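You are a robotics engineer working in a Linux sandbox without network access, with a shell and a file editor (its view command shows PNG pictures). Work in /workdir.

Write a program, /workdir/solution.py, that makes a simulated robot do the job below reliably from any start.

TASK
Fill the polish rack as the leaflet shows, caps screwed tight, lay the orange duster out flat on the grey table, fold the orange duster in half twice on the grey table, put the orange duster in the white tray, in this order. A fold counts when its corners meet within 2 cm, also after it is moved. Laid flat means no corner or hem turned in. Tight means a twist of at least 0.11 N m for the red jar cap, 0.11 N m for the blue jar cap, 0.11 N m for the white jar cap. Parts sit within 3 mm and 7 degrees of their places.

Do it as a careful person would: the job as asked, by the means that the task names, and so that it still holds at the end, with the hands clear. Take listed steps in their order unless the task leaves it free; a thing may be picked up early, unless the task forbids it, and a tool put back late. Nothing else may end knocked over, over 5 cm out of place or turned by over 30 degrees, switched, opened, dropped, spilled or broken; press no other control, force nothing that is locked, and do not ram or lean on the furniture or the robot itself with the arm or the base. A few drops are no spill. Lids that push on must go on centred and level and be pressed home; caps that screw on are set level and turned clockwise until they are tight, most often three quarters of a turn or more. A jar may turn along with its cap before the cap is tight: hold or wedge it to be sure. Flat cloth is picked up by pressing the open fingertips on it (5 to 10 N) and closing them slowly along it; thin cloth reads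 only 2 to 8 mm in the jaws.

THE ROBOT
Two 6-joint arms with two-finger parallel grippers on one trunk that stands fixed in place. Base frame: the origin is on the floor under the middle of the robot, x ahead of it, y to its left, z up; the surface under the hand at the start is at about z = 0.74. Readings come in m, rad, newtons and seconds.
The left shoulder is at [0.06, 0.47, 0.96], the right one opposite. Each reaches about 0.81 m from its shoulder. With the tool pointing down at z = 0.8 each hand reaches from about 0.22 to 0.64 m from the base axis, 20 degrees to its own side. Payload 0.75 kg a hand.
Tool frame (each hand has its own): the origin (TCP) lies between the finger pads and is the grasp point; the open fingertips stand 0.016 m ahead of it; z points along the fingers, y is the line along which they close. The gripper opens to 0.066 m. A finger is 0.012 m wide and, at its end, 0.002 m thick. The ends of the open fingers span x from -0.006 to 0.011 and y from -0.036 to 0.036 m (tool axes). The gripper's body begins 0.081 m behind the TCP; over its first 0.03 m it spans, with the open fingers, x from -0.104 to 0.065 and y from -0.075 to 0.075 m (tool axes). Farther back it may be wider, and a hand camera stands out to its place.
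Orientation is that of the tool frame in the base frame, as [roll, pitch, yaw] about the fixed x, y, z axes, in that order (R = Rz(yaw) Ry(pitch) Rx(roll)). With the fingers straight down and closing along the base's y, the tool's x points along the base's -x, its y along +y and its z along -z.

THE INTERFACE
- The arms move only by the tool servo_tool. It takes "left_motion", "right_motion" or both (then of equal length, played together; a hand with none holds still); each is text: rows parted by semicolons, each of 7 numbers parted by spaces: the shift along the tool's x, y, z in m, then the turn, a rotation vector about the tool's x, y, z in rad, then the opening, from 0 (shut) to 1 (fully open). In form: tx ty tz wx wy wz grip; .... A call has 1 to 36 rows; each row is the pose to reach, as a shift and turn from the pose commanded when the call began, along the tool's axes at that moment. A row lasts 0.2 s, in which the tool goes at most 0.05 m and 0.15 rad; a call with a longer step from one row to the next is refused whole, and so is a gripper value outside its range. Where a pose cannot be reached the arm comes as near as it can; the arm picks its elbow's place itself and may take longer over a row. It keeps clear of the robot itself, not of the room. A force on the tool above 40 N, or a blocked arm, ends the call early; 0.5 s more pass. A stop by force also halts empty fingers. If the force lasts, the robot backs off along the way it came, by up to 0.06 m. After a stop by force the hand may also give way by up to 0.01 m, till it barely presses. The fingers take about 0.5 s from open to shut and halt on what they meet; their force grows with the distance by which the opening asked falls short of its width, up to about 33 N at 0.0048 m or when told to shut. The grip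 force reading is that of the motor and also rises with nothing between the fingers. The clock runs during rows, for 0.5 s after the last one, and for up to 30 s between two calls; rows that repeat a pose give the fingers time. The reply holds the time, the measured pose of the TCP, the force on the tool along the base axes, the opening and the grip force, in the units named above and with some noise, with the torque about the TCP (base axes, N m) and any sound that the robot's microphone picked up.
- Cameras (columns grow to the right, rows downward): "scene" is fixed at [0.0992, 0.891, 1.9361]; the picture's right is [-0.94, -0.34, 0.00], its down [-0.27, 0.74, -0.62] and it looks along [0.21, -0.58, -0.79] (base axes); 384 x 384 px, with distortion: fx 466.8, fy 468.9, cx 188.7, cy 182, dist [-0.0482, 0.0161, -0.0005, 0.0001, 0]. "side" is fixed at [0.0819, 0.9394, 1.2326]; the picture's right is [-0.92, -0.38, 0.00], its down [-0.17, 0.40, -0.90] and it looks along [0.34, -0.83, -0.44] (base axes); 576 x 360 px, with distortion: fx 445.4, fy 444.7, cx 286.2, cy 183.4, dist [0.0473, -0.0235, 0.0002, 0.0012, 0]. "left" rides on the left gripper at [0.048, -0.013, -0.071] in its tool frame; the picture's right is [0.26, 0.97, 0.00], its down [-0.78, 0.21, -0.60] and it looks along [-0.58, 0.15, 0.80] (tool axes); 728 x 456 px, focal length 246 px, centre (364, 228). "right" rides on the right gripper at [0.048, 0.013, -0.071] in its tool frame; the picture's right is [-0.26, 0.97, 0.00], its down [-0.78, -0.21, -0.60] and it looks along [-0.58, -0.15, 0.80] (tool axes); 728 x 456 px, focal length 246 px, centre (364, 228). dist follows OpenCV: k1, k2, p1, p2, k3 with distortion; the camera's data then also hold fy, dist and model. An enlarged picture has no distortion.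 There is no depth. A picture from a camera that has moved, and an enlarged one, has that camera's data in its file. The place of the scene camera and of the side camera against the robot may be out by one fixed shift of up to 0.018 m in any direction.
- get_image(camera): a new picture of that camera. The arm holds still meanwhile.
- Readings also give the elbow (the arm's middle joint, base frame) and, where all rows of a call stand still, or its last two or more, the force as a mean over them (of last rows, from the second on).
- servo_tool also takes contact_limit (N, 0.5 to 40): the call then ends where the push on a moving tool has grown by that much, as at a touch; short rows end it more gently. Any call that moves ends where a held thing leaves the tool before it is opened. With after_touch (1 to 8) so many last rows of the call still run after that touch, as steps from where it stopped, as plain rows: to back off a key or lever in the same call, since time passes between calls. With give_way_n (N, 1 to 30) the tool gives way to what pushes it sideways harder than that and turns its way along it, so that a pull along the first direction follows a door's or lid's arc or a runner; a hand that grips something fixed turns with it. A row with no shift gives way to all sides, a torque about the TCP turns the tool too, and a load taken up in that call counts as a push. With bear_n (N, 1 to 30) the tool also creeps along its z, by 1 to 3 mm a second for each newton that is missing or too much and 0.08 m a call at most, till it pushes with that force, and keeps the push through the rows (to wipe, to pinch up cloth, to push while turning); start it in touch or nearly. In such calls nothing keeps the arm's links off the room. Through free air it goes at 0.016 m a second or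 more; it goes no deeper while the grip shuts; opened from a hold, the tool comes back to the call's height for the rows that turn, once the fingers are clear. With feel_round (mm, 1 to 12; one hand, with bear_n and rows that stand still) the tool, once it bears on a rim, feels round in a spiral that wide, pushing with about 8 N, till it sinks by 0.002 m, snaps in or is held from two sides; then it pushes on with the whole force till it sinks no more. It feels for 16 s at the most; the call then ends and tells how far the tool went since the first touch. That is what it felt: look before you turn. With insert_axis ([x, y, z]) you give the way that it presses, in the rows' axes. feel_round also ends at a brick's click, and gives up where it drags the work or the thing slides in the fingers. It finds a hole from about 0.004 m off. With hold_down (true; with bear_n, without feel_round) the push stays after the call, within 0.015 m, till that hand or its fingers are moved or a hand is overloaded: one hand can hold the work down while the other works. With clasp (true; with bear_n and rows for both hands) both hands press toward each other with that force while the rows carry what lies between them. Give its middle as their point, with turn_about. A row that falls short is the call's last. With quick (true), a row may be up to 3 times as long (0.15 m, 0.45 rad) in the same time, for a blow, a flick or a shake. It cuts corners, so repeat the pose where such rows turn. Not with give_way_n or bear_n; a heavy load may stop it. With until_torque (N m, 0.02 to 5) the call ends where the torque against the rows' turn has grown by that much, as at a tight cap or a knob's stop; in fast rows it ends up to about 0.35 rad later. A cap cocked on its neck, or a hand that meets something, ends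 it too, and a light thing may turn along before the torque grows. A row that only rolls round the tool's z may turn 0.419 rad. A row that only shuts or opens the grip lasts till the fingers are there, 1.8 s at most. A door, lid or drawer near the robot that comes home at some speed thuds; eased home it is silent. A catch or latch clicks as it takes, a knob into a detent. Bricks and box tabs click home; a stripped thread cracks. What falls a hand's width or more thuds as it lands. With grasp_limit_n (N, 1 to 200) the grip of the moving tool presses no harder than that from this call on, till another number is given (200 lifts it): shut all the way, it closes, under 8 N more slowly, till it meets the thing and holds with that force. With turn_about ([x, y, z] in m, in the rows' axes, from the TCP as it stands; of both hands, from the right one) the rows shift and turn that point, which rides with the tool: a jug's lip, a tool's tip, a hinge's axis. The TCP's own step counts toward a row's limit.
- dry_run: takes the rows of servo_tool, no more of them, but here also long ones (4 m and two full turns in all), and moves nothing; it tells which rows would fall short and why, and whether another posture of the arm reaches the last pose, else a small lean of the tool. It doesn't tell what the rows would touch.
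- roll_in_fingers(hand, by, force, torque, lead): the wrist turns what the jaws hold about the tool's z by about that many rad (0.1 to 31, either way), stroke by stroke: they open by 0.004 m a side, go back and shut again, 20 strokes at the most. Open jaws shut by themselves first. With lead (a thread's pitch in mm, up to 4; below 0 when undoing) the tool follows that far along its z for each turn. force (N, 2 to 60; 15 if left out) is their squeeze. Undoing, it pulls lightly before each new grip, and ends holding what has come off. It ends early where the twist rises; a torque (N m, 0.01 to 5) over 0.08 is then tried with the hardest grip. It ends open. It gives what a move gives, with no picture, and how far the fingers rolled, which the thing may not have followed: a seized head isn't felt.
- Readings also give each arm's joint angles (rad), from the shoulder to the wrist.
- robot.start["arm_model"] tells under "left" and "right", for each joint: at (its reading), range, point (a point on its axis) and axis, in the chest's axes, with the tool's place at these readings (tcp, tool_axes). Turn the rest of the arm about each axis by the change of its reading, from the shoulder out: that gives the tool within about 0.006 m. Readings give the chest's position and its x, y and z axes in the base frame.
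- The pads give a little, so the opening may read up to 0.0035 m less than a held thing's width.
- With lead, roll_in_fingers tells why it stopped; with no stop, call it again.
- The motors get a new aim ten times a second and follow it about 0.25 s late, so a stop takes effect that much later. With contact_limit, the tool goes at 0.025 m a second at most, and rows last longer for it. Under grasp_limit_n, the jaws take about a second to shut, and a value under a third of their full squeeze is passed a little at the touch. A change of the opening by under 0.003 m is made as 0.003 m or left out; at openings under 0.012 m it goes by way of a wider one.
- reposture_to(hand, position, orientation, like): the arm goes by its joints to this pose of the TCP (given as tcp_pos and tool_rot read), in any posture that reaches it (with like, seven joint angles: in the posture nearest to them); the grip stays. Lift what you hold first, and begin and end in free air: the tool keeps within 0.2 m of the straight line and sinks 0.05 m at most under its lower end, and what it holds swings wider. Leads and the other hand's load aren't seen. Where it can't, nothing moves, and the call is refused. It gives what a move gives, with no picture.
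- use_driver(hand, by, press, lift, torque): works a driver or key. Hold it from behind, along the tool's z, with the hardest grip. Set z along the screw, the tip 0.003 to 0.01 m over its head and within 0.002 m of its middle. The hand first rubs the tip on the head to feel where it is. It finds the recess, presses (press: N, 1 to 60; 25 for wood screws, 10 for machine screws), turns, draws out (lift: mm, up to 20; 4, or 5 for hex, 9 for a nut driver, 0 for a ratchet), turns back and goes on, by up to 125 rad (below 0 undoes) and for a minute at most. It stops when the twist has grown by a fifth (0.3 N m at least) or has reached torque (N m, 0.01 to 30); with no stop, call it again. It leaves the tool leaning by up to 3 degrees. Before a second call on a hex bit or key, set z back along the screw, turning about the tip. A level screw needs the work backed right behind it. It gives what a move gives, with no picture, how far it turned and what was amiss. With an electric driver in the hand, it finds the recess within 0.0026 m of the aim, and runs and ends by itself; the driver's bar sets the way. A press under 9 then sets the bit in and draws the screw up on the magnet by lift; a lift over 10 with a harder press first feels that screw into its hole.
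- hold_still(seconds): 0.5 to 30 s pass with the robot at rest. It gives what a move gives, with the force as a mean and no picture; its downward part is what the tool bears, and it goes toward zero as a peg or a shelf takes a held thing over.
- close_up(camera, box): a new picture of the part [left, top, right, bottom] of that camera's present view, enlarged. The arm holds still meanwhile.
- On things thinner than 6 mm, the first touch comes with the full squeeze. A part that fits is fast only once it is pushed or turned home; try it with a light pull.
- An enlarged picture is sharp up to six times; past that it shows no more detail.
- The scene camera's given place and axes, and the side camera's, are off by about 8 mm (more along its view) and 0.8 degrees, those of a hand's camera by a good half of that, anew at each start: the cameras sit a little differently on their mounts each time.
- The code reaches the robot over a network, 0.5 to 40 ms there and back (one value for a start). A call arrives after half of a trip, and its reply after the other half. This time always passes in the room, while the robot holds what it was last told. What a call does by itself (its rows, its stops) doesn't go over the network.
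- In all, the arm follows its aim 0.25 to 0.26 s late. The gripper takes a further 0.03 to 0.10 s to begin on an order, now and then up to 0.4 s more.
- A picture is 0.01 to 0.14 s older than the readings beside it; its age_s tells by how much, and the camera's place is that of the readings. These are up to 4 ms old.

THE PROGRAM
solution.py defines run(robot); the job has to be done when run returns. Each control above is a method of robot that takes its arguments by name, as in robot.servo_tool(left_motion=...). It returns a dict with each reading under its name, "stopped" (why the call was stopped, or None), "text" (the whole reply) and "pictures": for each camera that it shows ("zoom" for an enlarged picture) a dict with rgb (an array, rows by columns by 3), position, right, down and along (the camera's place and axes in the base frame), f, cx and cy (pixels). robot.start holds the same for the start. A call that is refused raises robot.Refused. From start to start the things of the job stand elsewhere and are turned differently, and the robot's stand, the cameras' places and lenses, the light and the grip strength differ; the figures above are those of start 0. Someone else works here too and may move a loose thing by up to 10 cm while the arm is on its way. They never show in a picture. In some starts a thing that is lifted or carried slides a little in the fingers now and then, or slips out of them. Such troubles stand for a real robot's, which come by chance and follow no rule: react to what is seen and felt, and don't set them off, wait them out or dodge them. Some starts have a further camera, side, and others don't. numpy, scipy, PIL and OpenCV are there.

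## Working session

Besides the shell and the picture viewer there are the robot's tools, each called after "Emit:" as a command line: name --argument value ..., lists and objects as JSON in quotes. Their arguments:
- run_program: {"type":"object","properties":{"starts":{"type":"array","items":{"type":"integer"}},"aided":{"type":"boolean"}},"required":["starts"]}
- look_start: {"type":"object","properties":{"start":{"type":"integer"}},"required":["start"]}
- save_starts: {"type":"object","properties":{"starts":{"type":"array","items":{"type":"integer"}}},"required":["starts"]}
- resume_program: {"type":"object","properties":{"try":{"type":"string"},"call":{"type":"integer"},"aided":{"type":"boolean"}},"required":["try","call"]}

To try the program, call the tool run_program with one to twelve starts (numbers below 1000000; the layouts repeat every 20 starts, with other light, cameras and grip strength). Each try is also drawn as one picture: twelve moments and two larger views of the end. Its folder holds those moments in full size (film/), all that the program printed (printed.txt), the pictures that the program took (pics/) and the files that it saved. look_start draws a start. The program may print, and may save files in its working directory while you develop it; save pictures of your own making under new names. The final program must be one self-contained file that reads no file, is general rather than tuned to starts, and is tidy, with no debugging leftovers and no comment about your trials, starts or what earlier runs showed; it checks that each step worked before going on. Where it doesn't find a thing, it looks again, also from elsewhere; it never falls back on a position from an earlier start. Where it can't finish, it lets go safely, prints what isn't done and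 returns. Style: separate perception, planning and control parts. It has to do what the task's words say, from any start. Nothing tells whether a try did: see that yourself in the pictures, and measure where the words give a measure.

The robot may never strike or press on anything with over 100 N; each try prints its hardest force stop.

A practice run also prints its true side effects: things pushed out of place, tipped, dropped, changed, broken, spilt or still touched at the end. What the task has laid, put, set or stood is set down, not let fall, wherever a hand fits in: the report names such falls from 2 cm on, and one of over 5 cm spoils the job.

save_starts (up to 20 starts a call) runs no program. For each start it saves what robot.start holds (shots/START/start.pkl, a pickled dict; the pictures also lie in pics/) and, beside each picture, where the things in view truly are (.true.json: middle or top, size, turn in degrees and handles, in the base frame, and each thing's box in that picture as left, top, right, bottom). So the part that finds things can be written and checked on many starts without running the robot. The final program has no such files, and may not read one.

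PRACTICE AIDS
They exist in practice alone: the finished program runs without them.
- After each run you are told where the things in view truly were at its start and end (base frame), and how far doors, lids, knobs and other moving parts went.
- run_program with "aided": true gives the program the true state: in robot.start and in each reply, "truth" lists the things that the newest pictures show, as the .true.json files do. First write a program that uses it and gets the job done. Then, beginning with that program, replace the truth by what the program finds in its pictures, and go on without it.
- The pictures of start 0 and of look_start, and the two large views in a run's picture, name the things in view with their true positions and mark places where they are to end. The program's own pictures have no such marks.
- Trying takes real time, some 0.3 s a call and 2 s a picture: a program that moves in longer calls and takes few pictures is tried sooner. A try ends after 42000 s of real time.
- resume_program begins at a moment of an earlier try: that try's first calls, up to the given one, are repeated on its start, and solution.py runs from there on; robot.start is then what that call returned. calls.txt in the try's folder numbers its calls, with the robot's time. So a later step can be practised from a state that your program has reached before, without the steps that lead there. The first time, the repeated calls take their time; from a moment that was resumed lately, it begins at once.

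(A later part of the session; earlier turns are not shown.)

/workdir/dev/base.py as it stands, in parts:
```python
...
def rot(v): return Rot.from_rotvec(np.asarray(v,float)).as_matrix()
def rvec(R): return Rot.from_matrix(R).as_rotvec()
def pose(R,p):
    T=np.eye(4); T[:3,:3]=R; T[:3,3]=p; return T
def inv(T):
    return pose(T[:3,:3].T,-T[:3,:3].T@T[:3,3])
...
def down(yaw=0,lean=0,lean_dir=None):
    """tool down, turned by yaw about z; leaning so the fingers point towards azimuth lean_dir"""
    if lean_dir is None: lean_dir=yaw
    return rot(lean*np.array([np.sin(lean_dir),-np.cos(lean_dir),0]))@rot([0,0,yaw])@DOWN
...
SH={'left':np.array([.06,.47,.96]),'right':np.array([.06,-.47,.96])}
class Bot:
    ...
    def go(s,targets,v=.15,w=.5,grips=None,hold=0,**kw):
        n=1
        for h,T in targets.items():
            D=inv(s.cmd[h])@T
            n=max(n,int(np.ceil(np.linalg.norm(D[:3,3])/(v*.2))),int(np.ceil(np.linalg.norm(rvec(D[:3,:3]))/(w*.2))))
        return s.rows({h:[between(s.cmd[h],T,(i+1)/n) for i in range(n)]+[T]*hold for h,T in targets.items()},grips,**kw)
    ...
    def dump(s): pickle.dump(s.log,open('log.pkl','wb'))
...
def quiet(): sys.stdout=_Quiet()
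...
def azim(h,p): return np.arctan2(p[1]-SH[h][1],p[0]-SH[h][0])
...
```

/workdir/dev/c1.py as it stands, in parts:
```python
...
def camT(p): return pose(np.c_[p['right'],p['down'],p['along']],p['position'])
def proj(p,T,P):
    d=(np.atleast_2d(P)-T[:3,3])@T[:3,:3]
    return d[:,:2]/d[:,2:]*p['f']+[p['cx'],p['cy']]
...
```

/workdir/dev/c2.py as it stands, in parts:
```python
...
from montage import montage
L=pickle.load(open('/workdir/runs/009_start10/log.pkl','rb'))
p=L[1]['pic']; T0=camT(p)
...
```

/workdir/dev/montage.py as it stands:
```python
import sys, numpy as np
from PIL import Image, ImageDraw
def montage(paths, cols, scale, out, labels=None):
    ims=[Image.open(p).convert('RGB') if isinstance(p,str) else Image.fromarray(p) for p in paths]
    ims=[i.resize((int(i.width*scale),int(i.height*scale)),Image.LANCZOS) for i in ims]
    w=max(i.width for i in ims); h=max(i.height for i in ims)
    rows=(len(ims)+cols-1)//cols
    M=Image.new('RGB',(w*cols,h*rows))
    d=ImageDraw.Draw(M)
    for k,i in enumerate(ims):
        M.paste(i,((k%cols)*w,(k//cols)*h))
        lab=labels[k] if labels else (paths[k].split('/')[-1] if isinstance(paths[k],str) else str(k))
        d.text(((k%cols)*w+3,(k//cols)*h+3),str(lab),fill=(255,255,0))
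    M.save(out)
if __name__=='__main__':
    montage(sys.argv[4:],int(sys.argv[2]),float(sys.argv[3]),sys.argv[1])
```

View /workdir/view/m.png

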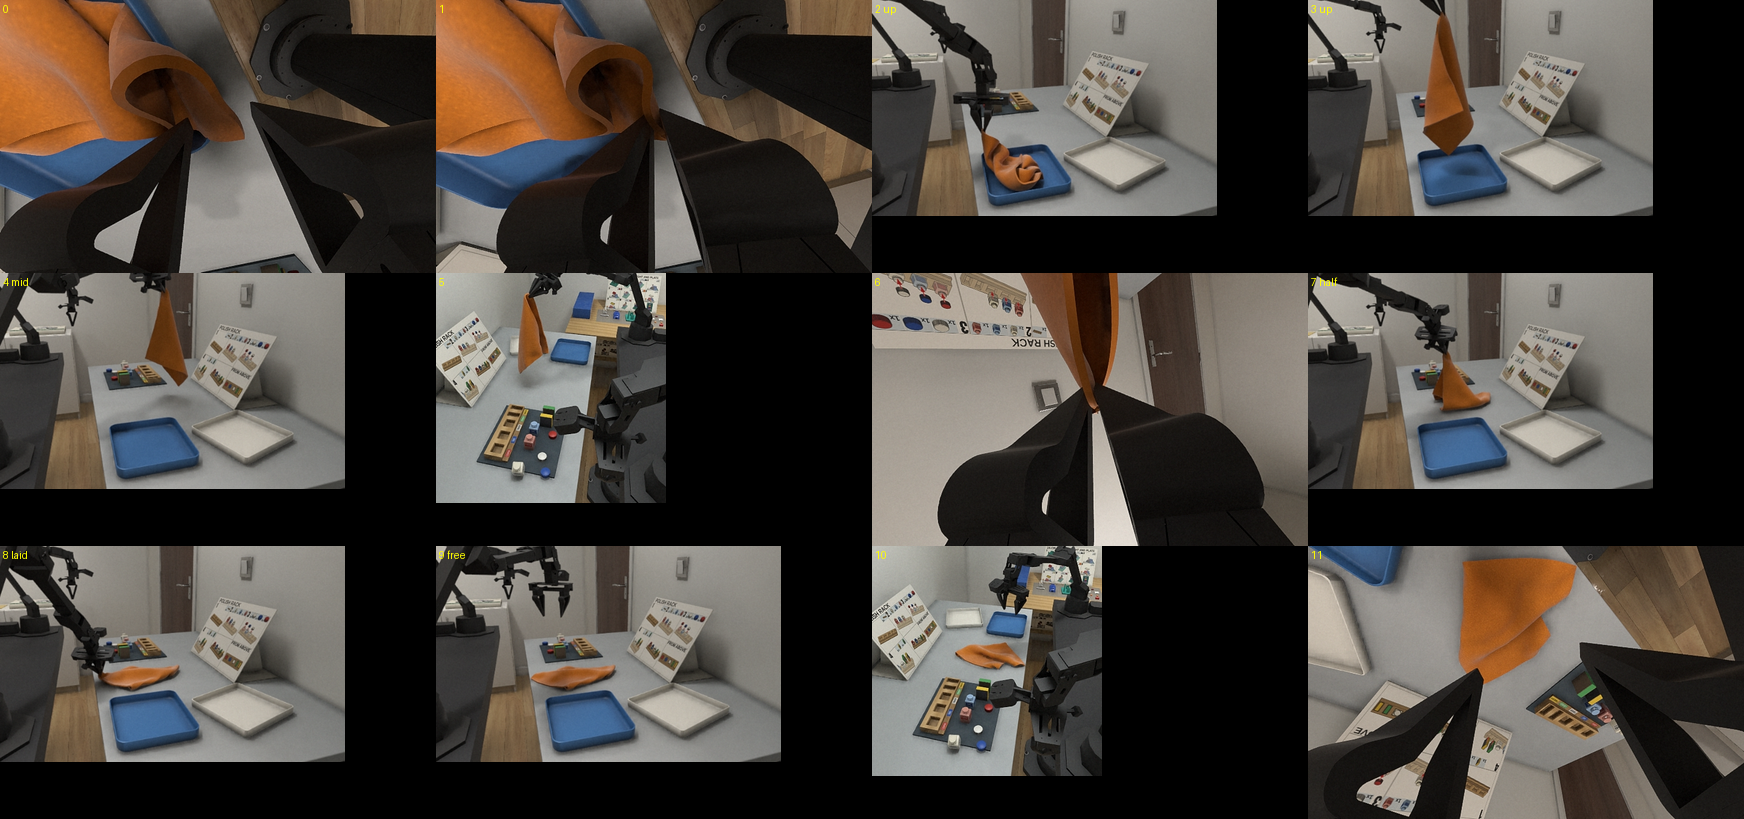

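```bash
cd /workdir; cat > exp/e7.py <<'E'
def run(robot):
    quiet()
    b=Bot(robot); rng=np.random.default_rng(1); D=[]
    def rec(tag): D.append(dict(tag=tag,cmd={h:T.copy() for h,T in b.cmd.items()},state={k:v for k,v in b.state.items() if k not in('pictures',)}))
    rec('start')
    for k in range(16):
        T={h:pose(down(rng.uniform(-1,1),rng.uniform(0,.25),azim(h,p)),p) for h,s in(('left',1),('right',-1)) for p in [np.array([rng.uniform(.3,.52),s*rng.uniform(.2,.45),rng.uniform(.88,.98)])]}
        b.go(T,v=.2); rec('big')
        b.go(T); rec('still')
        for j in range(4):
            a=rng.choice([.002,.005,.015])
            T={h:pose(rot(rng.normal(size=3)*a*2)@t[:3,:3],t[:3,3]+rng.normal(size=3)*a) for h,t in T.items()}
            b.go(T,v=.05,hold=2); rec('small')
    pickle.dump((robot.start['arm_model'],D),open('fr.pkl','wb'))
E
cat dev/base.py exp/e7.py > solution.py; python dev/c4.py | cut -c1-260; python -c "
import pickle
d=pickle.load(open('shots/0/start.pkl','rb')); print(d['arm_model']); print(d.keys())"
```

```text
X [ 48.77 -12.5  -71.27] [-31.21 -24.04  72.37]
fk vs read [0.57 0.62 0.64]
0 dq+mount rms [0.73 0.62 0.88 0.16 0.2  0.07] dq [-0.02 -0.51  0.59  0.53 -1.1  -2.49] m [ 0.41 -0.3   0.1 ] [ 5.46 -5.57 -0.77] s [0. 0. 0.] [0. 0. 0.] g [0. 0. 0.]
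0 +shift rms [0.37 0.35 0.51 0.13 0.21 0.07] dq [-0.11  0.27 -0.44  0.51 -0.97 -2.56] m [ 0.4  -0.19  0.11] [ 4.86 -5.73 -1.33] s [-5.03  0.51  0.54] [0. 0. 0.] g [0. 0. 0.]
0 +shift+rot rms [0.38 0.31 0.49 0.11 0.21 0.07] dq [ 0.14 -0.21 -0.41  0.6  -0.96 -2.6 ] m [ 0.43 -0.2   0.1 ] [ 4.85 -5.72 -1.37] s [-9.8   4.   -0.88] [0.22 0.42 0.25] g [0. 0. 0.]
0 +grav rms [0.7  0.61 0.64 0.15 0.24 0.07] dq [-0.02 -0.99  0.68  0.53 -1.12 -2.49] m [ 0.4  -0.25  0.11] [ 5.29 -5.64 -0.41] s [-0. -0. -0.] [ 0. -0.  0.] g [ 0.06 -0.01 -0.03]
0 +grav+shift rms [0.33 0.38 0.53 0.14 0.18 0.07] dq [-0.11  0.92 -0.82  0.51 -1.   -2.56] m [ 0.4  -0.21  0.1 ] [ 4.88 -5.73 -1.94] s [-6.19  0.77  0.86] [-0. -0.  0.] g [-0.06  0.04 -0.17]
X [ 48.39 -12.12 -71.32] [-31.23 -23.88  72.5 ]
fk vs read [0.35 0.74 0.63]
5 dq+mount rms [0.77 0.99 1.2  0.16 0.18 0.06] dq [ 1.47 -0.91  1.03 -2.8  -1.99  0.95] m [ 0.16 -0.28 -0.03] [-3.86  1.19  9.5 ] s [0. 0. 0.] [0. 0. 0.] g [0. 0. 0.]
5 +shift rms [0.27 0.37 0.36 0.1  0.18 0.06] dq [ 0.94  0.24 -0.68 -2.86 -1.62  0.45] m [ 0.15 -0.13 -0.02] [-4.51  1.35  7.48] s [-8.39 -2.31 -1.48] [0. 0. 0.] g [0. 0. 0.]
5 +shift+rot rms [0.27 0.27 0.32 0.1  0.18 0.06] dq [ 1.04  0.01 -0.65 -2.77 -1.63  0.42] m [ 0.17 -0.13 -0.02] [-4.54  1.37  7.51] s [-10.23   0.43  -2.6 ] [0.16 0.17 0.11] g [0. 0. 0.]
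5 +grav rms [0.68 0.99 0.53 0.14 0.25 0.06] dq [ 1.47 -1.87  1.34 -2.8  -1.9   0.95] m [ 0.14 -0.18 -0.03] [-4.15  1.05 10.75] s [-0.  0. -0.] [-0. -0.  0.] g [ 0.12 -0.09  0.36]
5 +grav+shift rms [0.3  0.35 0.4  0.1  0.16 0.06] dq [ 0.93  0.62 -0.83 -2.86 -1.61  0.44] m [ 0.15 -0.14 -0.02] [-4.51  1.35  6.98] s [-9.15 -2.16 -1.55] [-0.  0.  0.] g [-0.03 -0.01 -0.13]
X [ 47.82 -13.28 -71.14] [-31.18 -24.01  72.35]
fk vs read [0.53 0.52 0.87]
2 dq+mount rms [1.46 0.84 1.06 0.19 0.33 0.09] dq [ 0.92 -0.61  0.8  -1.56 -1.78  4.23] m [-0.02  0.13 -0.1 ] [11.17  2.88 -3.42] s [0. 0. 0.] [0. 0. 0.] g [0. 0. 0.]
2 +shift rms [1.02 0.61 0.7  0.17 0.31 0.09] dq [ 0.78  0.33  0.22 -1.55 -2.34  4.07] m [-0.11  0.27 -0.11] [10.32  2.62 -1.24] s [-5.17  0.59  7.34] [0. 0. 0.] g [0. 0. 0.]
2 +shift+rot rms [1.02 0.61 0.7  0.17 0.31 0.09] dq [ 0.97 -0.33  0.22 -1.54 -2.31  4.05] m [-0.1   0.26 -0.11] [10.32  2.62 -1.29] s [-13.52   4.11   5.91] [0.24 0.61 0.23] g [0. 0. 0.]
2 +grav rms [1.48 0.84 0.86 0.18 0.35 0.09] dq [ 0.92 -1.    0.76 -1.56 -1.75  4.24] m [-0.03  0.17 -0.09] [11.07  2.81 -2.86] s [-0. -0.  0.] [-0. -0.  0.] g [0.04 0.02 0.32]
2 +grav+shift rms [0.92 0.66 0.8  0.19 0.23 0.1 ] dq [ 0.81  1.66 -0.84 -1.55 -2.55  4.11] m [-0.11  0.27 -0.12] [10.35  2.65 -1.33] s [-6.8   1.51 10.11] [-0.  0.  0.] g [-0.11  0.22  0.23]
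{'left': {'at': [0.72885, 0.20996, 0.00017, 1.42209, -0.00087, 1.52036, 0.72658], 'range': [[-3.05433, 3.05433], [-1.81514, 1.22173], [0.0, 0.0], [0.03491, 3.10669], [-3.05433, 3.05433], [-1.8326, 2.19911], [-3.05433, 3.05433]], 'point': [[0.06, 0.47, -0.048], [0.06, 0.47, 0.0], [0.06, 0.47, 0.0], [0.1501, 0.3896, 0.281], [0.299, 0.2566, 0.2687], [0.3735, 0.1901, 0.2626], [0.3727, 0.191, 0.1578]], 'axis': [[0.0, 0.0, -1.0], [0.666, 0.746, 0.0], [0.0, 0.0, 0.0], [0.666, 0.746, 0.0], [-0.7446, 0.6647, 0.0614], [0.666, 0.7459, 0.0009], [0.0076, -0.008, 0.9999]], 'slides': [False, False, False, False, False, False, False], 'tcp': [0.372, 0.1917, 0.0628], 'tool_axes': [[-1.0, 0.0014, 0.0068], [0.0014, 1.0, 0.008], [-0.0068, 0.008, -0.9999]]}, 'right': {'at': [1.06814, 0.3721, 0.0, 1.10706, -0.00017, 1.67552, 1.06622], 'range': [[-3.05433, 3.05433], [-1.81514, 1.22173], [0.0, 0.0], [0.03491, 3.10669], [-3.05433, 3.05433], [-1.8326, 2.19911], [-3.05433, 3.05433]], 'point': [[0.06, -0.47, -0.0481], [0.06, -0.47, 0.0], [0.06, -0.47, 0.0], [0.1393, -0.3258, 0.2578], [0.2352, -0.1513, 0.2761], [0.2832, -0.064, 0.2853], [0.2825, -0.0652, 0.1806]], 'axis': [[0.0, 0.0, 1.0], [-0.8763, 0.4818, 0.0], [0.0, 0.0, 0.0], [-0.8763, 0.4818, 0.0], [0.4797, 0.8726, 0.0915], [-0.8763, 0.4818, -0.0002], [-0.0061, -0.0115, -0.9999]], 'slides': [False, False, False, False, False, False, False], 'tcp': [0.282, -0.0663, 0.0856], 'tool_axes': [[-1.0, -0.001, 0.0053], [-0.0011, 0.9999, -0.0115], [-0.0053, -0.0115, -0.9999]]}}
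dict_keys(['stopped', 'text', 'clock', 'left_tcp_pos', 'left_tool_rot', 'left_ft_force', 'left_moment', 'left_opening', 'left_grasp_force', 'left_joint angles', 'left_elbow', 'right_tcp_pos', 'right_tool_rot', 'right_ft_force', 'right_moment', 'right_opening', 'right_grasp_force', 'right_joint angles', 'right_elbow', 'chest position', 'chest axes', 'pictures', 'arm_model'])
```

Emit:
run_program --starts '[1,2,3]' --aided true

```text
start 1: the program ran to its end; ended at 140 s after 96 calls; force stops 0; side effects: none; picture: runs/010_start1/film.png
truly, at the start (base frame, m): coarse compound jar middle [0.435, 0.398, 0.773], turned -90.0 degrees; fine compound jar middle [0.435, 0.336, 0.773], turned -90.0 degrees; finish compound jar middle [0.373, 0.519, 0.769], turned 89.0 degrees; rough sanding block middle [0.4, 0.243, 0.774], turned -90.0 degrees; smooth sanding block middle [0.4, 0.289, 0.774], turned -90.0 degrees; red jar cap middle [0.365, 0.336, 0.753], turned 90.0 degrees; blue jar cap middle [0.452, 0.461, 0.753], turned -164.0 degrees; white jar cap middle [0.365, 0.398, 0.753], turned 90.0 degrees; orange duster middle [0.371, -0.273, 0.764], its own corners [[0.386, -0.255, 0.747], [0.439, -0.339, 0.75], [0.423, -0.242, 0.789], [0.288, -0.155, 0.782]], 31% lying open; grey table top [0.598, 0.045, 0.74], turned -90.0 degrees; linen tray top [0.649, -0.305, 0.744], turned -82.0 degrees; hard rubber board middle [0.46, 0.355, 0.743], turned -90.0 degrees; beech polish rack middle [0.53, 0.355, 0.759], turned -90.0 degrees; blue dish middle [0.398, -0.282, 0.755], turned -95.0 degrees; white tray middle [0.649, -0.305, 0.752], turned -82.0 degrees
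truly, at the end (base frame, m): coarse compound jar middle [0.435, 0.398, 0.773], turned -90.0 degrees; fine compound jar middle [0.435, 0.336, 0.773], turned -90.0 degrees; finish compound jar middle [0.373, 0.519, 0.769], turned 89.0 degrees; rough sanding block middle [0.4, 0.243, 0.774], turned -90.0 degrees; smooth sanding block middle [0.4, 0.289, 0.774], turned -90.0 degrees; red jar cap middle [0.365, 0.336, 0.753], turned 90.0 degrees; blue jar cap middle [0.452, 0.461, 0.753], turned -164.0 degrees; white jar cap middle [0.365, 0.398, 0.753], turned 90.0 degrees; orange duster middle [0.371, -0.273, 0.764], its own corners [[0.386, -0.255, 0.747], [0.439, -0.339, 0.75], [0.423, -0.242, 0.789], [0.288, -0.155, 0.782]], 31% lying open; grey table top [0.598, 0.045, 0.74], turned -90.0 degrees; linen tray top [0.649, -0.305, 0.744], turned -82.0 degrees; hard rubber board middle [0.46, 0.355, 0.743], turned -90.0 degrees; beech polish rack middle [0.53, 0.355, 0.759], turned -90.0 degrees; blue dish middle [0.398, -0.282, 0.755], turned -95.0 degrees; white tray middle [0.649, -0.305, 0.752], turned -82.0 degrees

start 2: the program ran to its end; ended at 141 s after 96 calls; force stops 0; side effects: none; picture: runs/010_start2/film.png
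truly, at the start (base frame, m): coarse compound jar middle [0.485, 0.348, 0.773], turned -90.0 degrees; fine compound jar middle [0.485, 0.286, 0.773], turned -90.0 degrees; finish compound jar middle [0.445, 0.443, 0.773], turned -45.0 degrees; rough sanding block middle [0.45, 0.193, 0.774], turned -90.0 degrees; smooth sanding block middle [0.45, 0.239, 0.774], turned -90.0 degrees; red jar cap middle [0.415, 0.286, 0.753], turned 90.0 degrees; blue jar cap middle [0.362, 0.444, 0.751], turned -52.0 degrees; white jar cap middle [0.415, 0.348, 0.753], turned 90.0 degrees; orange duster middle [0.409, -0.369, 0.764], its own corners [[0.42, -0.348, 0.747], [0.49, -0.419, 0.75], [0.453, -0.327, 0.789], [0.303, -0.271, 0.782]], 31% lying open; grey table top [0.648, -0.005, 0.74], turned -90.0 degrees; linen tray top [0.695, -0.39, 0.744], turned -89.0 degrees; blue dish middle [0.437, -0.371, 0.755], turned -82.0 degrees; hard rubber board middle [0.51, 0.305, 0.743], turned -90.0 degrees; beech polish rack middle [0.58, 0.305, 0.759], turned -90.0 degrees
truly, at the end (base frame, m): coarse compound jar middle [0.485, 0.348, 0.773], turned -90.0 degrees; fine compound jar middle [0.485, 0.286, 0.773], turned -90.0 degrees; finish compound jar middle [0.445, 0.443, 0.773], turned -45.0 degrees; rough sanding block middle [0.45, 0.193, 0.774], turned -90.0 degrees; smooth sanding block middle [0.45, 0.239, 0.774], turned -90.0 degrees; red jar cap middle [0.415, 0.286, 0.753], turned 90.0 degrees; blue jar cap middle [0.362, 0.444, 0.751], turned -52.0 degrees; white jar cap middle [0.415, 0.348, 0.753], turned 90.0 degrees; orange duster middle [0.409, -0.369, 0.764], its own corners [[0.42, -0.348, 0.747], [0.49, -0.419, 0.75], [0.453, -0.327, 0.789], [0.303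, -0.271, 0.782]], 31% lying open; grey table top [0.648, -0.005, 0.74], turned -90.0 degrees; linen tray top [0.695, -0.39, 0.744], turned -89.0 degrees; hard rubber board middle [0.51, 0.305, 0.743], turned -90.0 degrees; blue dish middle [0.437, -0.371, 0.755], turned -82.0 degrees; beech polish rack middle [0.58, 0.305, 0.759], turned -90.0 degrees; white tray middle [0.695, -0.39, 0.752], turned -89.0 degrees

start 3: the program ran to its end; ended at 140 s after 96 calls; force stops 0; side effects: none; picture: runs/010_start3/film.png
truly, at the start (base frame, m): coarse compound jar middle [0.485, 0.348, 0.773], turned -90.0 degrees; fine compound jar middle [0.485, 0.286, 0.773], turned -90.0 degrees; finish compound jar middle [0.487, 0.426, 0.773], turned 33.0 degrees; rough sanding block middle [0.45, 0.193, 0.774], turned -90.0 degrees; smooth sanding block middle [0.45, 0.239, 0.774], turned -90.0 degrees; red jar cap middle [0.415, 0.286, 0.753], turned 90.0 degrees; blue jar cap middle [0.396, 0.398, 0.753], turned -22.0 degrees; white jar cap middle [0.415, 0.348, 0.753], turned 90.0 degrees; orange duster middle [0.421, -0.36, 0.764], its own corners [[0.435, -0.342, 0.747], [0.493, -0.422, 0.75], [0.471, -0.326, 0.789], [0.331, -0.248, 0.782]], 32% lying open; grey table top [0.648, -0.005, 0.74], turned -90.0 degrees; linen tray top [0.684, -0.386, 0.744], turned -90.0 degrees; blue dish middle [0.448, -0.367, 0.755], turned -91.0 degrees
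truly, at the end (base frame, m): coarse compound jar middle [0.485, 0.348, 0.773], turned -90.0 degrees; fine compound jar middle [0.485, 0.286, 0.773], turned -90.0 degrees; finish compound jar middle [0.487, 0.426, 0.773], turned 33.0 degrees; rough sanding block middle [0.45, 0.193, 0.774], turned -90.0 degrees; smooth sanding block middle [0.45, 0.239, 0.774], turned -90.0 degrees; red jar cap middle [0.415, 0.286, 0.753], turned 90.0 degrees; blue jar cap middle [0.396, 0.398, 0.753], turned -22.0 degrees; white jar cap middle [0.415, 0.348, 0.753], turned 90.0 degrees; orange duster middle [0.421, -0.36, 0.764], its own corners [[0.435, -0.342, 0.747], [0.493, -0.422, 0.75], [0.471, -0.326, 0.789], [0.331, -0.248, 0.782]], 32% lying open; grey table top [0.648, -0.005, 0.74], turned -90.0 degrees; linen tray top [0.684, -0.386, 0.744], turned -90.0 degrees; hard rubber board middle [0.51, 0.305, 0.743], turned -90.0 degrees; beech polish rack middle [0.58, 0.305, 0.759], turned -90.0 degrees; blue dish middle [0.448, -0.367, 0.755], turned -91.0 degrees; white tray middle [0.684, -0.386, 0.752], turned -90.0 degrees
```

```bash
cd /workdir; cat > dev/c6.py <<'E'
from c1 import *
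np.set_printoptions(precision=2,suppress=True,linewidth=200)
J=[0,1,3,4,5,6]
def Rz(a): return rot([0,0,a])
def Ry(a): return rot([0,a,0])
L1=np.hypot(.06,.3);B=np.arctan2(.06,.3)
def chain(h,q):
    s=1 if h=='right' else -1
    R1=Rz(s*q[0]); e=SH[h]+R1@Ry(q[1]+B)@[0,0,L1]; R3=R1@Ry(q[1]+q[2]); w=e+R3[:,2]*.3; R4=R3@Rz(s*q[3]); R=R4@Ry(q[4])@Rz(s*q[5])
    p=w+.2*R[:,2]
    A=np.array([[0,0,s],R1[:,1],R1[:,1],s*R3[:,2],R4[:,1],s*R[:,2]]); P=np.array([SH[h],SH[h],e,w,w,w])
    return pose(R,p),np.r_[np.cross(A,p-P).T,A.T]
def ik(h,T,q):
    for i in range(6):
        F,Jm=chain(h,q); q=q+np.linalg.solve(Jm,np.r_[T[:3,3]-F[:3,3],rvec(T[:3,:3]@F[:3,:3].T)])
    return q
if __name__=='__main__':
 for st in (1,2,3):
  m,D=pickle.load(open('/workdir/runs/010_start%d/fr.pkl'%st,'rb'))
  for h in ('left','right'):
    Q=np.array([d['state'][h+'_joint angles'] for d in D])[:,J]
    RD=[pose(Rot.from_euler('xyz',d['state'][h+'_tool_rot']).as_matrix(),d['state'][h+'_tcp_pos']) for d in D]
    fe=np.array([chain(h,q)[0][:3,3]-r[:3,3] for q,r in zip(Q,RD)])*1000
    Qr=np.array([ik(h,r,q) for q,r in zip(Q,RD)])
    Qc=np.array([ik(h,d['cmd'][h],q) for d,q in zip(D,Q)])
    tau=np.array([chain(h,q)[1].T@np.r_[d['state'][h+'_ft_force'],d['state'][h+'_moment']] for d,q in zip(D,Q)])
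    E=(Qc-Qr)*1000; dq=np.r_[np.zeros((1,6)),np.diff(Qr,axis=0)]*1000
    print(st,h,'fk err',fe.mean(0),fe.std(0))
    big=np.array([d['tag']=='still' for d in D]); 
    dd=np.r_[np.zeros((2,6)),Qr[2:]-Qr[:-2]]*1000
    for j in range(6):
        up=big&(dd[:,j]>20);dn=big&(dd[:,j]<-20); k=np.polyfit(E[1:,j],tau[1:,j],1)
        print('  j',j,'up %.1f+-%.1f dn %.1f+-%.1f'%(E[up,j].mean(),E[up,j].std(),E[dn,j].mean(),E[dn,j].std()),'creep %.1f'%np.abs(dq[big,j]).mean(),'K %.1f tau0 %.2f res(mrad) %.1f'%(k[0]*1000,k[1],np.std(tau[1:,j]-np.polyval(k,E[1:,j]))/abs(k[0])))
    if st==1 and h=='left':
        for i in range(1,26): print(D[i]['tag'],'dcmd',(Qc[i]-Qc[i-1])*1000,'dq',dq[i],'lag',E[i])
E
cd dev; python c6.py
```

```text
1 left fk err [ 0.43 -0.16 -0.31] [0.27 0.28 0.33]
  j 0 up 2.4+-1.8 dn -2.1+-0.6 creep 0.7 K -48.4 tau0 0.01 res(mrad) 4.4
  j 1 up 11.1+-2.9 dn -15.8+-5.5 creep 1.2 K 12.8 tau0 0.21 res(mrad) 57.2
  j 2 up 7.0+-2.9 dn -7.3+-3.7 creep 1.8 K -292.9 tau0 0.05 res(mrad) 3.9
  j 3 up -3.3+-3.5 dn -4.5+-4.4 creep 0.5 K -1.0 tau0 0.00 res(mrad) 110.8
  j 4 up 3.2+-3.8 dn -2.2+-2.9 creep 1.2 K 91.2 tau0 -0.40 res(mrad) 15.2
  j 5 up 6.2+-3.7 dn -0.8+-2.9 creep 1.4 K -1.4 tau0 0.00 res(mrad) 22.4
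big dcmd [-487.49 -205.11  621.26    0.58 -505.25  408.17] dq [-483.03 -189.51  613.13   11.56 -500.4   396.81] lag [ -4.45 -15.59   8.13 -10.98  -4.85  11.35]
still dcmd [ 0.  0.  0.  0. -0.  0.] dq [-1.3   0.03  0.36 -0.22 -0.41  2.82] lag [ -3.15 -15.62   7.77 -10.76  -4.44   8.54]
small dcmd [-14.44 -35.27  45.58 -20.99 -31.01  -7.79] dq [-16.11 -33.32  45.88 -13.99 -35.31  -8.1 ] lag [ -1.47 -17.57   7.47 -17.77  -0.13   8.85]
small dcmd [ 39.37 -53.65  64.65 -50.26 -88.64  13.71] dq [ 33.88 -54.32  63.98 -53.33 -83.01  12.3 ] lag [  4.02 -16.9    8.14 -14.7   -5.76  10.27]
small dcmd [ 17.83   2.03  13.61  -3.12 -31.49  23.59] dq [ 20.77  -0.92  12.71  -9.44 -29.53  31.06] lag [  1.09 -13.96   9.04  -8.38  -7.72   2.79]
small dcmd [-2.67 -1.31  5.16 -2.26 -0.01 -0.1 ] dq [-0.32 -0.1   5.9   1.84 -4.01 -3.07] lag [ -1.26 -15.16   8.31 -12.48  -3.72   5.76]
big dcmd [ 290.71 -281.27   64.47   76.63  334.63   75.24] dq [ 289.62 -287.83   66.23   60.42  324.98   83.97] lag [-0.17 -8.6   6.55  3.73  5.93 -2.97]
still dcmd [ 0. -0. -0. -0.  0.  0.] dq [ 0.98 -3.07  2.43  0.09  0.63 -1.05] lag [-1.15 -5.53  4.12  3.64  5.3  -1.92]
small dcmd [-7.01 -2.22  4.66  0.06 -5.89 -4.03] dq [-1.83  0.39  0.94  1.1   1.35 -2.19] lag [-6.33 -8.14  7.84  2.6  -1.95 -3.76]
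small dcmd [ -6.05 -10.92   1.65  16.    12.61  -5.18] dq [ -9.13 -14.9    6.49  19.47   5.13  -7.75] lag [-3.25 -4.16  3.   -0.87  5.53 -1.19]
small dcmd [  7.37   3.9  -18.88   1.97  14.84  -7.39] dq [ 4.08  0.75 -6.22  2.21 16.71 -1.3 ] lag [ 0.04 -1.   -9.65 -1.11  3.66 -7.27]
small dcmd [ 6.01  0.85 -7.02 -7.54  8.54  6.06] dq [ 5.74  0.98 -6.03 -9.2   6.24  0.27] lag [  0.31  -1.13 -10.65   0.55   5.96  -1.49]
big dcmd [-217.56  569.06 -528.24  -10.49  -64.41 -981.04] dq [-215.49  556.32 -530.31   -3.44  -58.59 -983.69] lag [-1.75 11.61 -8.58 -6.51  0.14  1.16]
still dcmd [-0. -0. -0.  0.  0. -0.] dq [-0.23 -1.85  1.95 -0.32 -4.07 -1.14] lag [ -1.52  13.46 -10.52  -6.19   4.21   2.3 ]
small dcmd [ 40.36   2.35  14.61 -26.28 -24.57  59.7 ] dq [ 33.13   6.08  -1.38 -19.44 -15.08  53.17] lag [  5.71   9.73   5.47 -13.03  -5.28   8.84]
small dcmd [ -5.36  -4.02   0.55   3.18   8.07 -11.09] dq [-0.74  0.35  1.13  0.16  0.56 -7.74] lag [  1.08   5.35   4.9  -10.     2.24   5.49]
small dcmd [ -52.19   -5.32   21.25   53.62  -18.29 -138.95] dq [ -47.28    0.13   17.02   45.92  -10.43 -130.36] lag [-3.83 -0.1   9.13 -2.3  -5.63 -3.1 ]
small dcmd [-1.05 -0.31 -0.69  2.72  0.14 -2.48] dq [ 0.09 -0.19  1.37  0.01 -1.19  0.05] lag [-4.98 -0.23  7.07  0.41 -4.3  -5.64]
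big dcmd [ 357.41  288.38 -470.05  -33.24  214.3  1533.24] dq [ 349.27  282.25 -462.6   -32.48  214.43 1520.82] lag [ 3.16  5.9  -0.39 -0.35 -4.43  6.78]
still dcmd [ 0.  0. -0.  0. -0. -0.] dq [ 0.36  0.7  -1.53 -1.07  0.8   0.62] lag [ 2.79  5.2   1.15  0.72 -5.23  6.16]
small dcmd [  31.23  -75.09  212.51   30.68 -114.24   49.  ] dq [  32.5   -42.84  202.24   25.31 -110.89   53.83] lag [  1.52 -27.05  11.41   6.08  -8.58   1.33]
small dcmd [ 19.57  -3.11 -92.41  33.71  87.64  -7.83] dq [ 20.76  -5.78 -71.26  32.01  75.21  -2.65] lag [  0.33 -24.38  -9.75   7.78   3.85  -3.86]
small dcmd [ -1.61 -10.2   22.78   8.48 -22.32  -7.64] dq [ -0.69  -7.12   3.75  12.56 -14.56  -7.46] lag [ -0.59 -27.46   9.29   3.71  -3.91  -4.03]
small dcmd [ -4.11  -2.25  24.53 -31.51 -41.11 -19.11] dq [ -1.33  -1.4   20.67 -26.18 -36.86 -18.87] lag [ -3.37 -28.32  13.15  -1.61  -8.16  -4.28]
big dcmd [  -85.8   -165.48   262.82   -41.37   -42.95 -1476.53] dq [  -86.45  -171.38   268.72   -41.87   -48.96 -1477.82] lag [ -2.71 -22.42   7.25  -1.11  -2.15  -2.98]
1 right fk err [ 0.34  0.18 -0.33] [0.22 0.26 0.31]
  j 0 up 4.2+-1.6 dn 1.9+-2.5 creep 1.4 K -29.6 tau0 0.10 res(mrad) 8.2
  j 1 up 13.6+-3.0 dn -13.2+-4.2 creep 1.2 K -4.5 tau0 0.31 res(mrad) 161.3
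  j 2 up 2.4+-2.4 dn -12.3+-2.7 creep 1.9 K -285.4 tau0 -1.30 res(mrad) 3.4
  j 3 up -12.2+-4.6 dn -15.1+-4.4 creep 1.4 K -4.5 tau0 -0.06 res(mrad) 24.2
  j 4 up 4.3+-2.3 dn -0.5+-3.1 creep 1.6 K 106.3 tau0 -0.25 res(mrad) 12.2
  j 5 up 10.0+-2.8 dn 4.4+-3.3 creep 2.4 K -1.4 tau0 0.01 res(mrad) 21.6
2 left fk err [ 0.41 -0.18 -0.27] [0.24 0.26 0.3 ]
  j 0 up 5.3+-4.9 dn -1.4+-2.6 creep 0.6 K -35.4 tau0 0.05 res(mrad) 6.9
  j 1 up 10.1+-2.2 dn -17.1+-10.6 creep 1.2 K -4.4 tau0 0.13 res(mrad) 154.4
  j 2 up 4.2+-2.1 dn -8.0+-4.2 creep 1.9 K -269.3 tau0 -0.30 res(mrad) 4.1
  j 3 up -12.7+-2.2 dn -12.9+-5.9 creep 1.3 K -5.4 tau0 -0.08 res(mrad) 23.0
  j 4 up 4.5+-3.3 dn -5.2+-3.7 creep 1.5 K 73.6 tau0 -0.30 res(mrad) 17.4
  j 5 up 10.0+-3.7 dn 8.2+-4.0 creep 1.7 K 0.0 tau0 -0.00 res(mrad) 1600.4
2 right fk err [ 0.42  0.2  -0.29] [0.24 0.31 0.27]
  j 0 up 5.2+-2.6 dn -0.0+-1.7 creep 1.3 K -41.8 tau0 0.12 res(mrad) 5.8
  j 1 up 13.2+-3.3 dn -9.5+-1.6 creep 1.3 K -0.6 tau0 0.27 res(mrad) 1381.6
  j 2 up 0.8+-3.3 dn -11.2+-1.3 creep 2.0 K -303.4 tau0 -1.21 res(mrad) 3.1
  j 3 up -8.2+-1.9 dn -8.8+-2.6 creep 0.9 K -7.5 tau0 -0.06 res(mrad) 17.9
  j 4 up 5.0+-2.6 dn -1.6+-2.2 creep 1.8 K 53.9 tau0 -0.06 res(mrad) 23.9
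  j 5 up 6.5+-4.6 dn 4.5+-2.5 creep 2.1 K -1.4 tau0 0.00 res(mrad) 19.4
3 left fk err [ 0.4  -0.16 -0.33] [0.27 0.3  0.33]
  j 0 up 6.3+-3.4 dn 0.2+-2.7 creep 1.0 K -13.2 tau0 0.06 res(mrad) 17.3
  j 1 up 7.7+-2.4 dn -20.8+-10.8 creep 1.5 K 2.6 tau0 0.22 res(mrad) 278.0
  j 2 up 7.1+-3.2 dn -8.4+-4.2 creep 2.1 K -295.1 tau0 -0.09 res(mrad) 3.7
  j 3 up -13.7+-2.4 dn -11.5+-2.5 creep 0.9 K -5.9 tau0 -0.08 res(mrad) 18.8
  j 4 up 1.7+-3.9 dn -5.7+-3.3 creep 1.3 K 155.6 tau0 -0.04 res(mrad) 8.2
  j 5 up 12.8+-4.3 dn 2.9+-3.1 creep 1.6 K -2.1 tau0 0.01 res(mrad) 17.2
3 right fk err [ 0.36  0.15 -0.29] [0.29 0.28 0.32]
  j 0 up 3.6+-4.3 dn -0.7+-2.2 creep 1.2 K -33.3 tau0 0.04 res(mrad) 8.2
  j 1 up 11.3+-4.0 dn -10.6+-4.0 creep 0.9 K -4.7 tau0 0.28 res(mrad) 162.4
  j 2 up 3.9+-2.3 dn -10.0+-4.8 creep 1.4 K -270.0 tau0 -0.60 res(mrad) 3.8
  j 3 up -5.7+-3.9 dn -8.9+-3.1 creep 0.7 K -8.2 tau0 -0.06 res(mrad) 16.9
  j 4 up 2.6+-3.0 dn -2.3+-2.6 creep 0.9 K 114.0 tau0 0.05 res(mrad) 10.8
  j 5 up 5.7+-4.6 dn -0.3+-5.6 creep 3.1 K -0.4 tau0 -0.00 res(mrad) 72.8
```

```bash
cd /workdir; cat > dev/c7.py <<'E'
from c1 import *
from montage import montage
L=pickle.load(open('/workdir/runs/004_start0/log.pkl','rb'))
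print([(i,l['tag'],l['state']['left_opening']) for i,l in enumerate(L)][16:])
ims=[]
for i in (18,20,22):
    im=L[i]['pic']['rgb']; im=(255*(im/255.)**.6).astype(np.uint8).copy()
    for k in range(0,728,50): cv2.putText(im,str(k),(k-10,10),0,.35,(0,255,0)); cv2.line(im,(k,12),(k,18),(0,255,0))
    for k in range(50,456,50): cv2.putText(im,str(k),(0,k+4),0,.35,(0,255,0))
    ims.append(im)
L=pickle.load(open('/workdir/runs/009_start10/log.pkl','rb'))
ims.append(L[-5]['pic']['rgb'])
montage(ims,2,1,'/workdir/view/m.png')
E
cd dev; python c7.py
```

```text
[(16, '', 0.066), (17, '', 0.066), (18, 'grip', 0.066), (19, 'grip', 0.0499), (20, 'grip', 0.0331), (21, 'grip', 0.0161), (22, 'grip', 0.0)]
```

View /workdir/view/m.png

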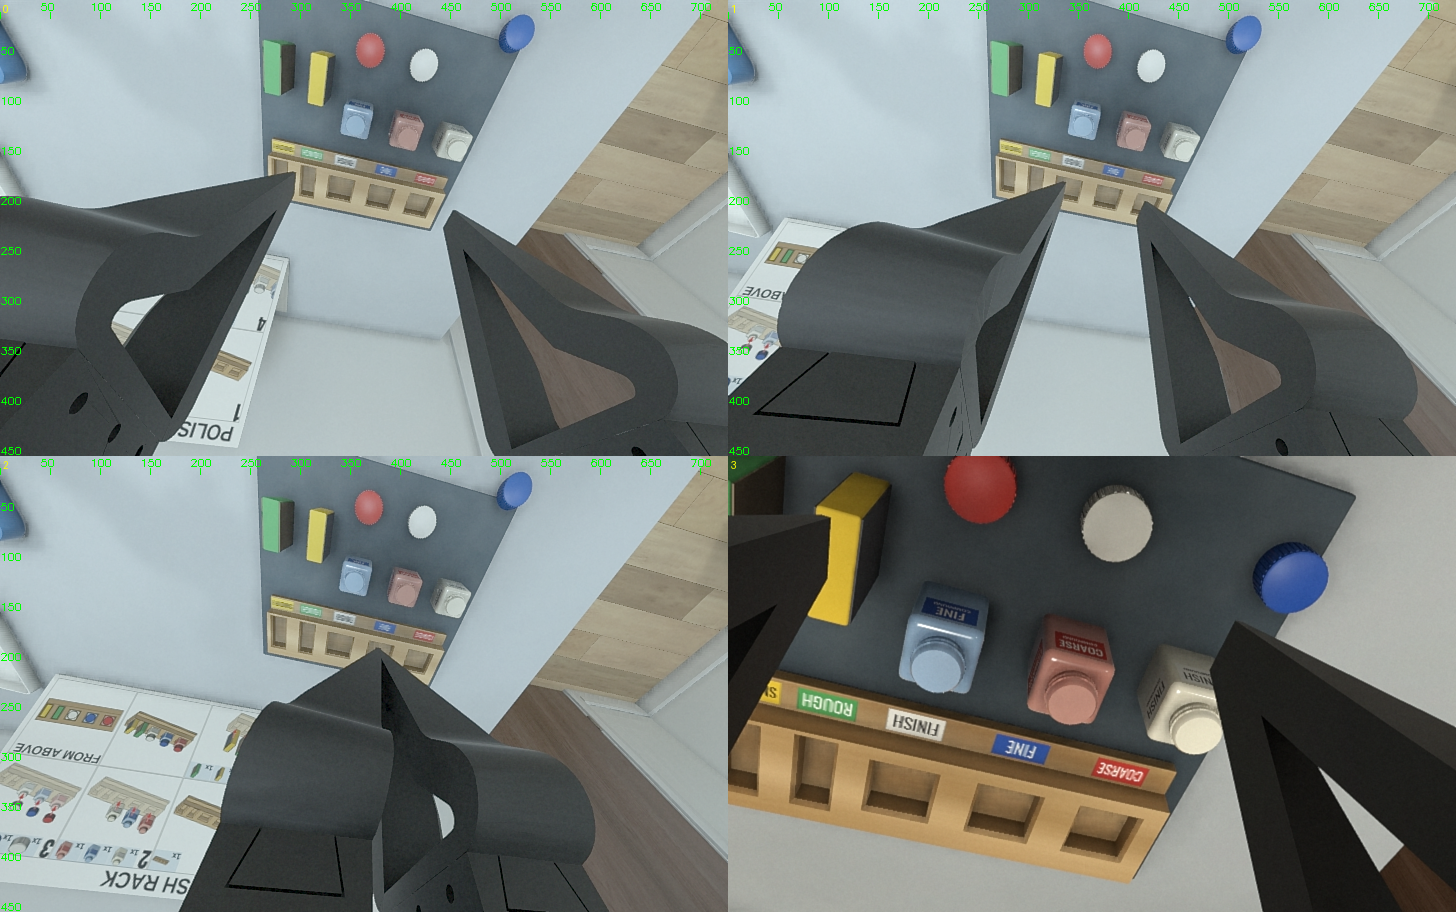

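```bash
cd /workdir; cat > dev/c7.py <<'E'
from c1 import *
from montage import montage
np.set_printoptions(precision=1,suppress=True)
M={0:([.4,-.19,.11],[4.86,-5.73,-1.33]),5:([.15,-.13,-.02],[-4.51,1.35,7.48]),2:([-.11,.27,-.11],[10.32,2.62,-1.24])}
SEC=[(16,-6,6,2),(-22,-11,11,16),(-30,-12,12,28),(-40,-14,14,37),(-55,-17,17,40),(-62,-20,22,48),(-70,-24,30,50)]
ims=[]
for st in (0,5,2):
  L=pickle.load(open('/workdir/runs/004_start%d/log.pkl'%st,'rb'))
  rays={}
  for i in (18,21):
    l=L[i];p=l['pic']; X=pose(rot(np.radians(M[st][0])),np.array(M[st][1])/1000)@inv(l['read']['left'])@camT(p); o=l['state']['left_opening']/2*1000
    im=p['rgb']; im=(255*(im/255.)**.6).astype(np.uint8).copy()
    for s in (1,-1):
        S=[np.array([[x,s*(o+y),z] for x in (a,b) for y in (0,t)])/1000 for z,a,b,t in SEC]
        for A,B in zip(S,S[1:]):
            cv2.polylines(im,[cv2.convexHull(proj(p,X,np.r_[A,B]).astype(np.int32))],True,(0,255,0))
    ims.append(im[110:])
montage(ims,2,1,'/workdir/view/m.png')
E
cd dev; python c7.py
```

```text
(no output)
```

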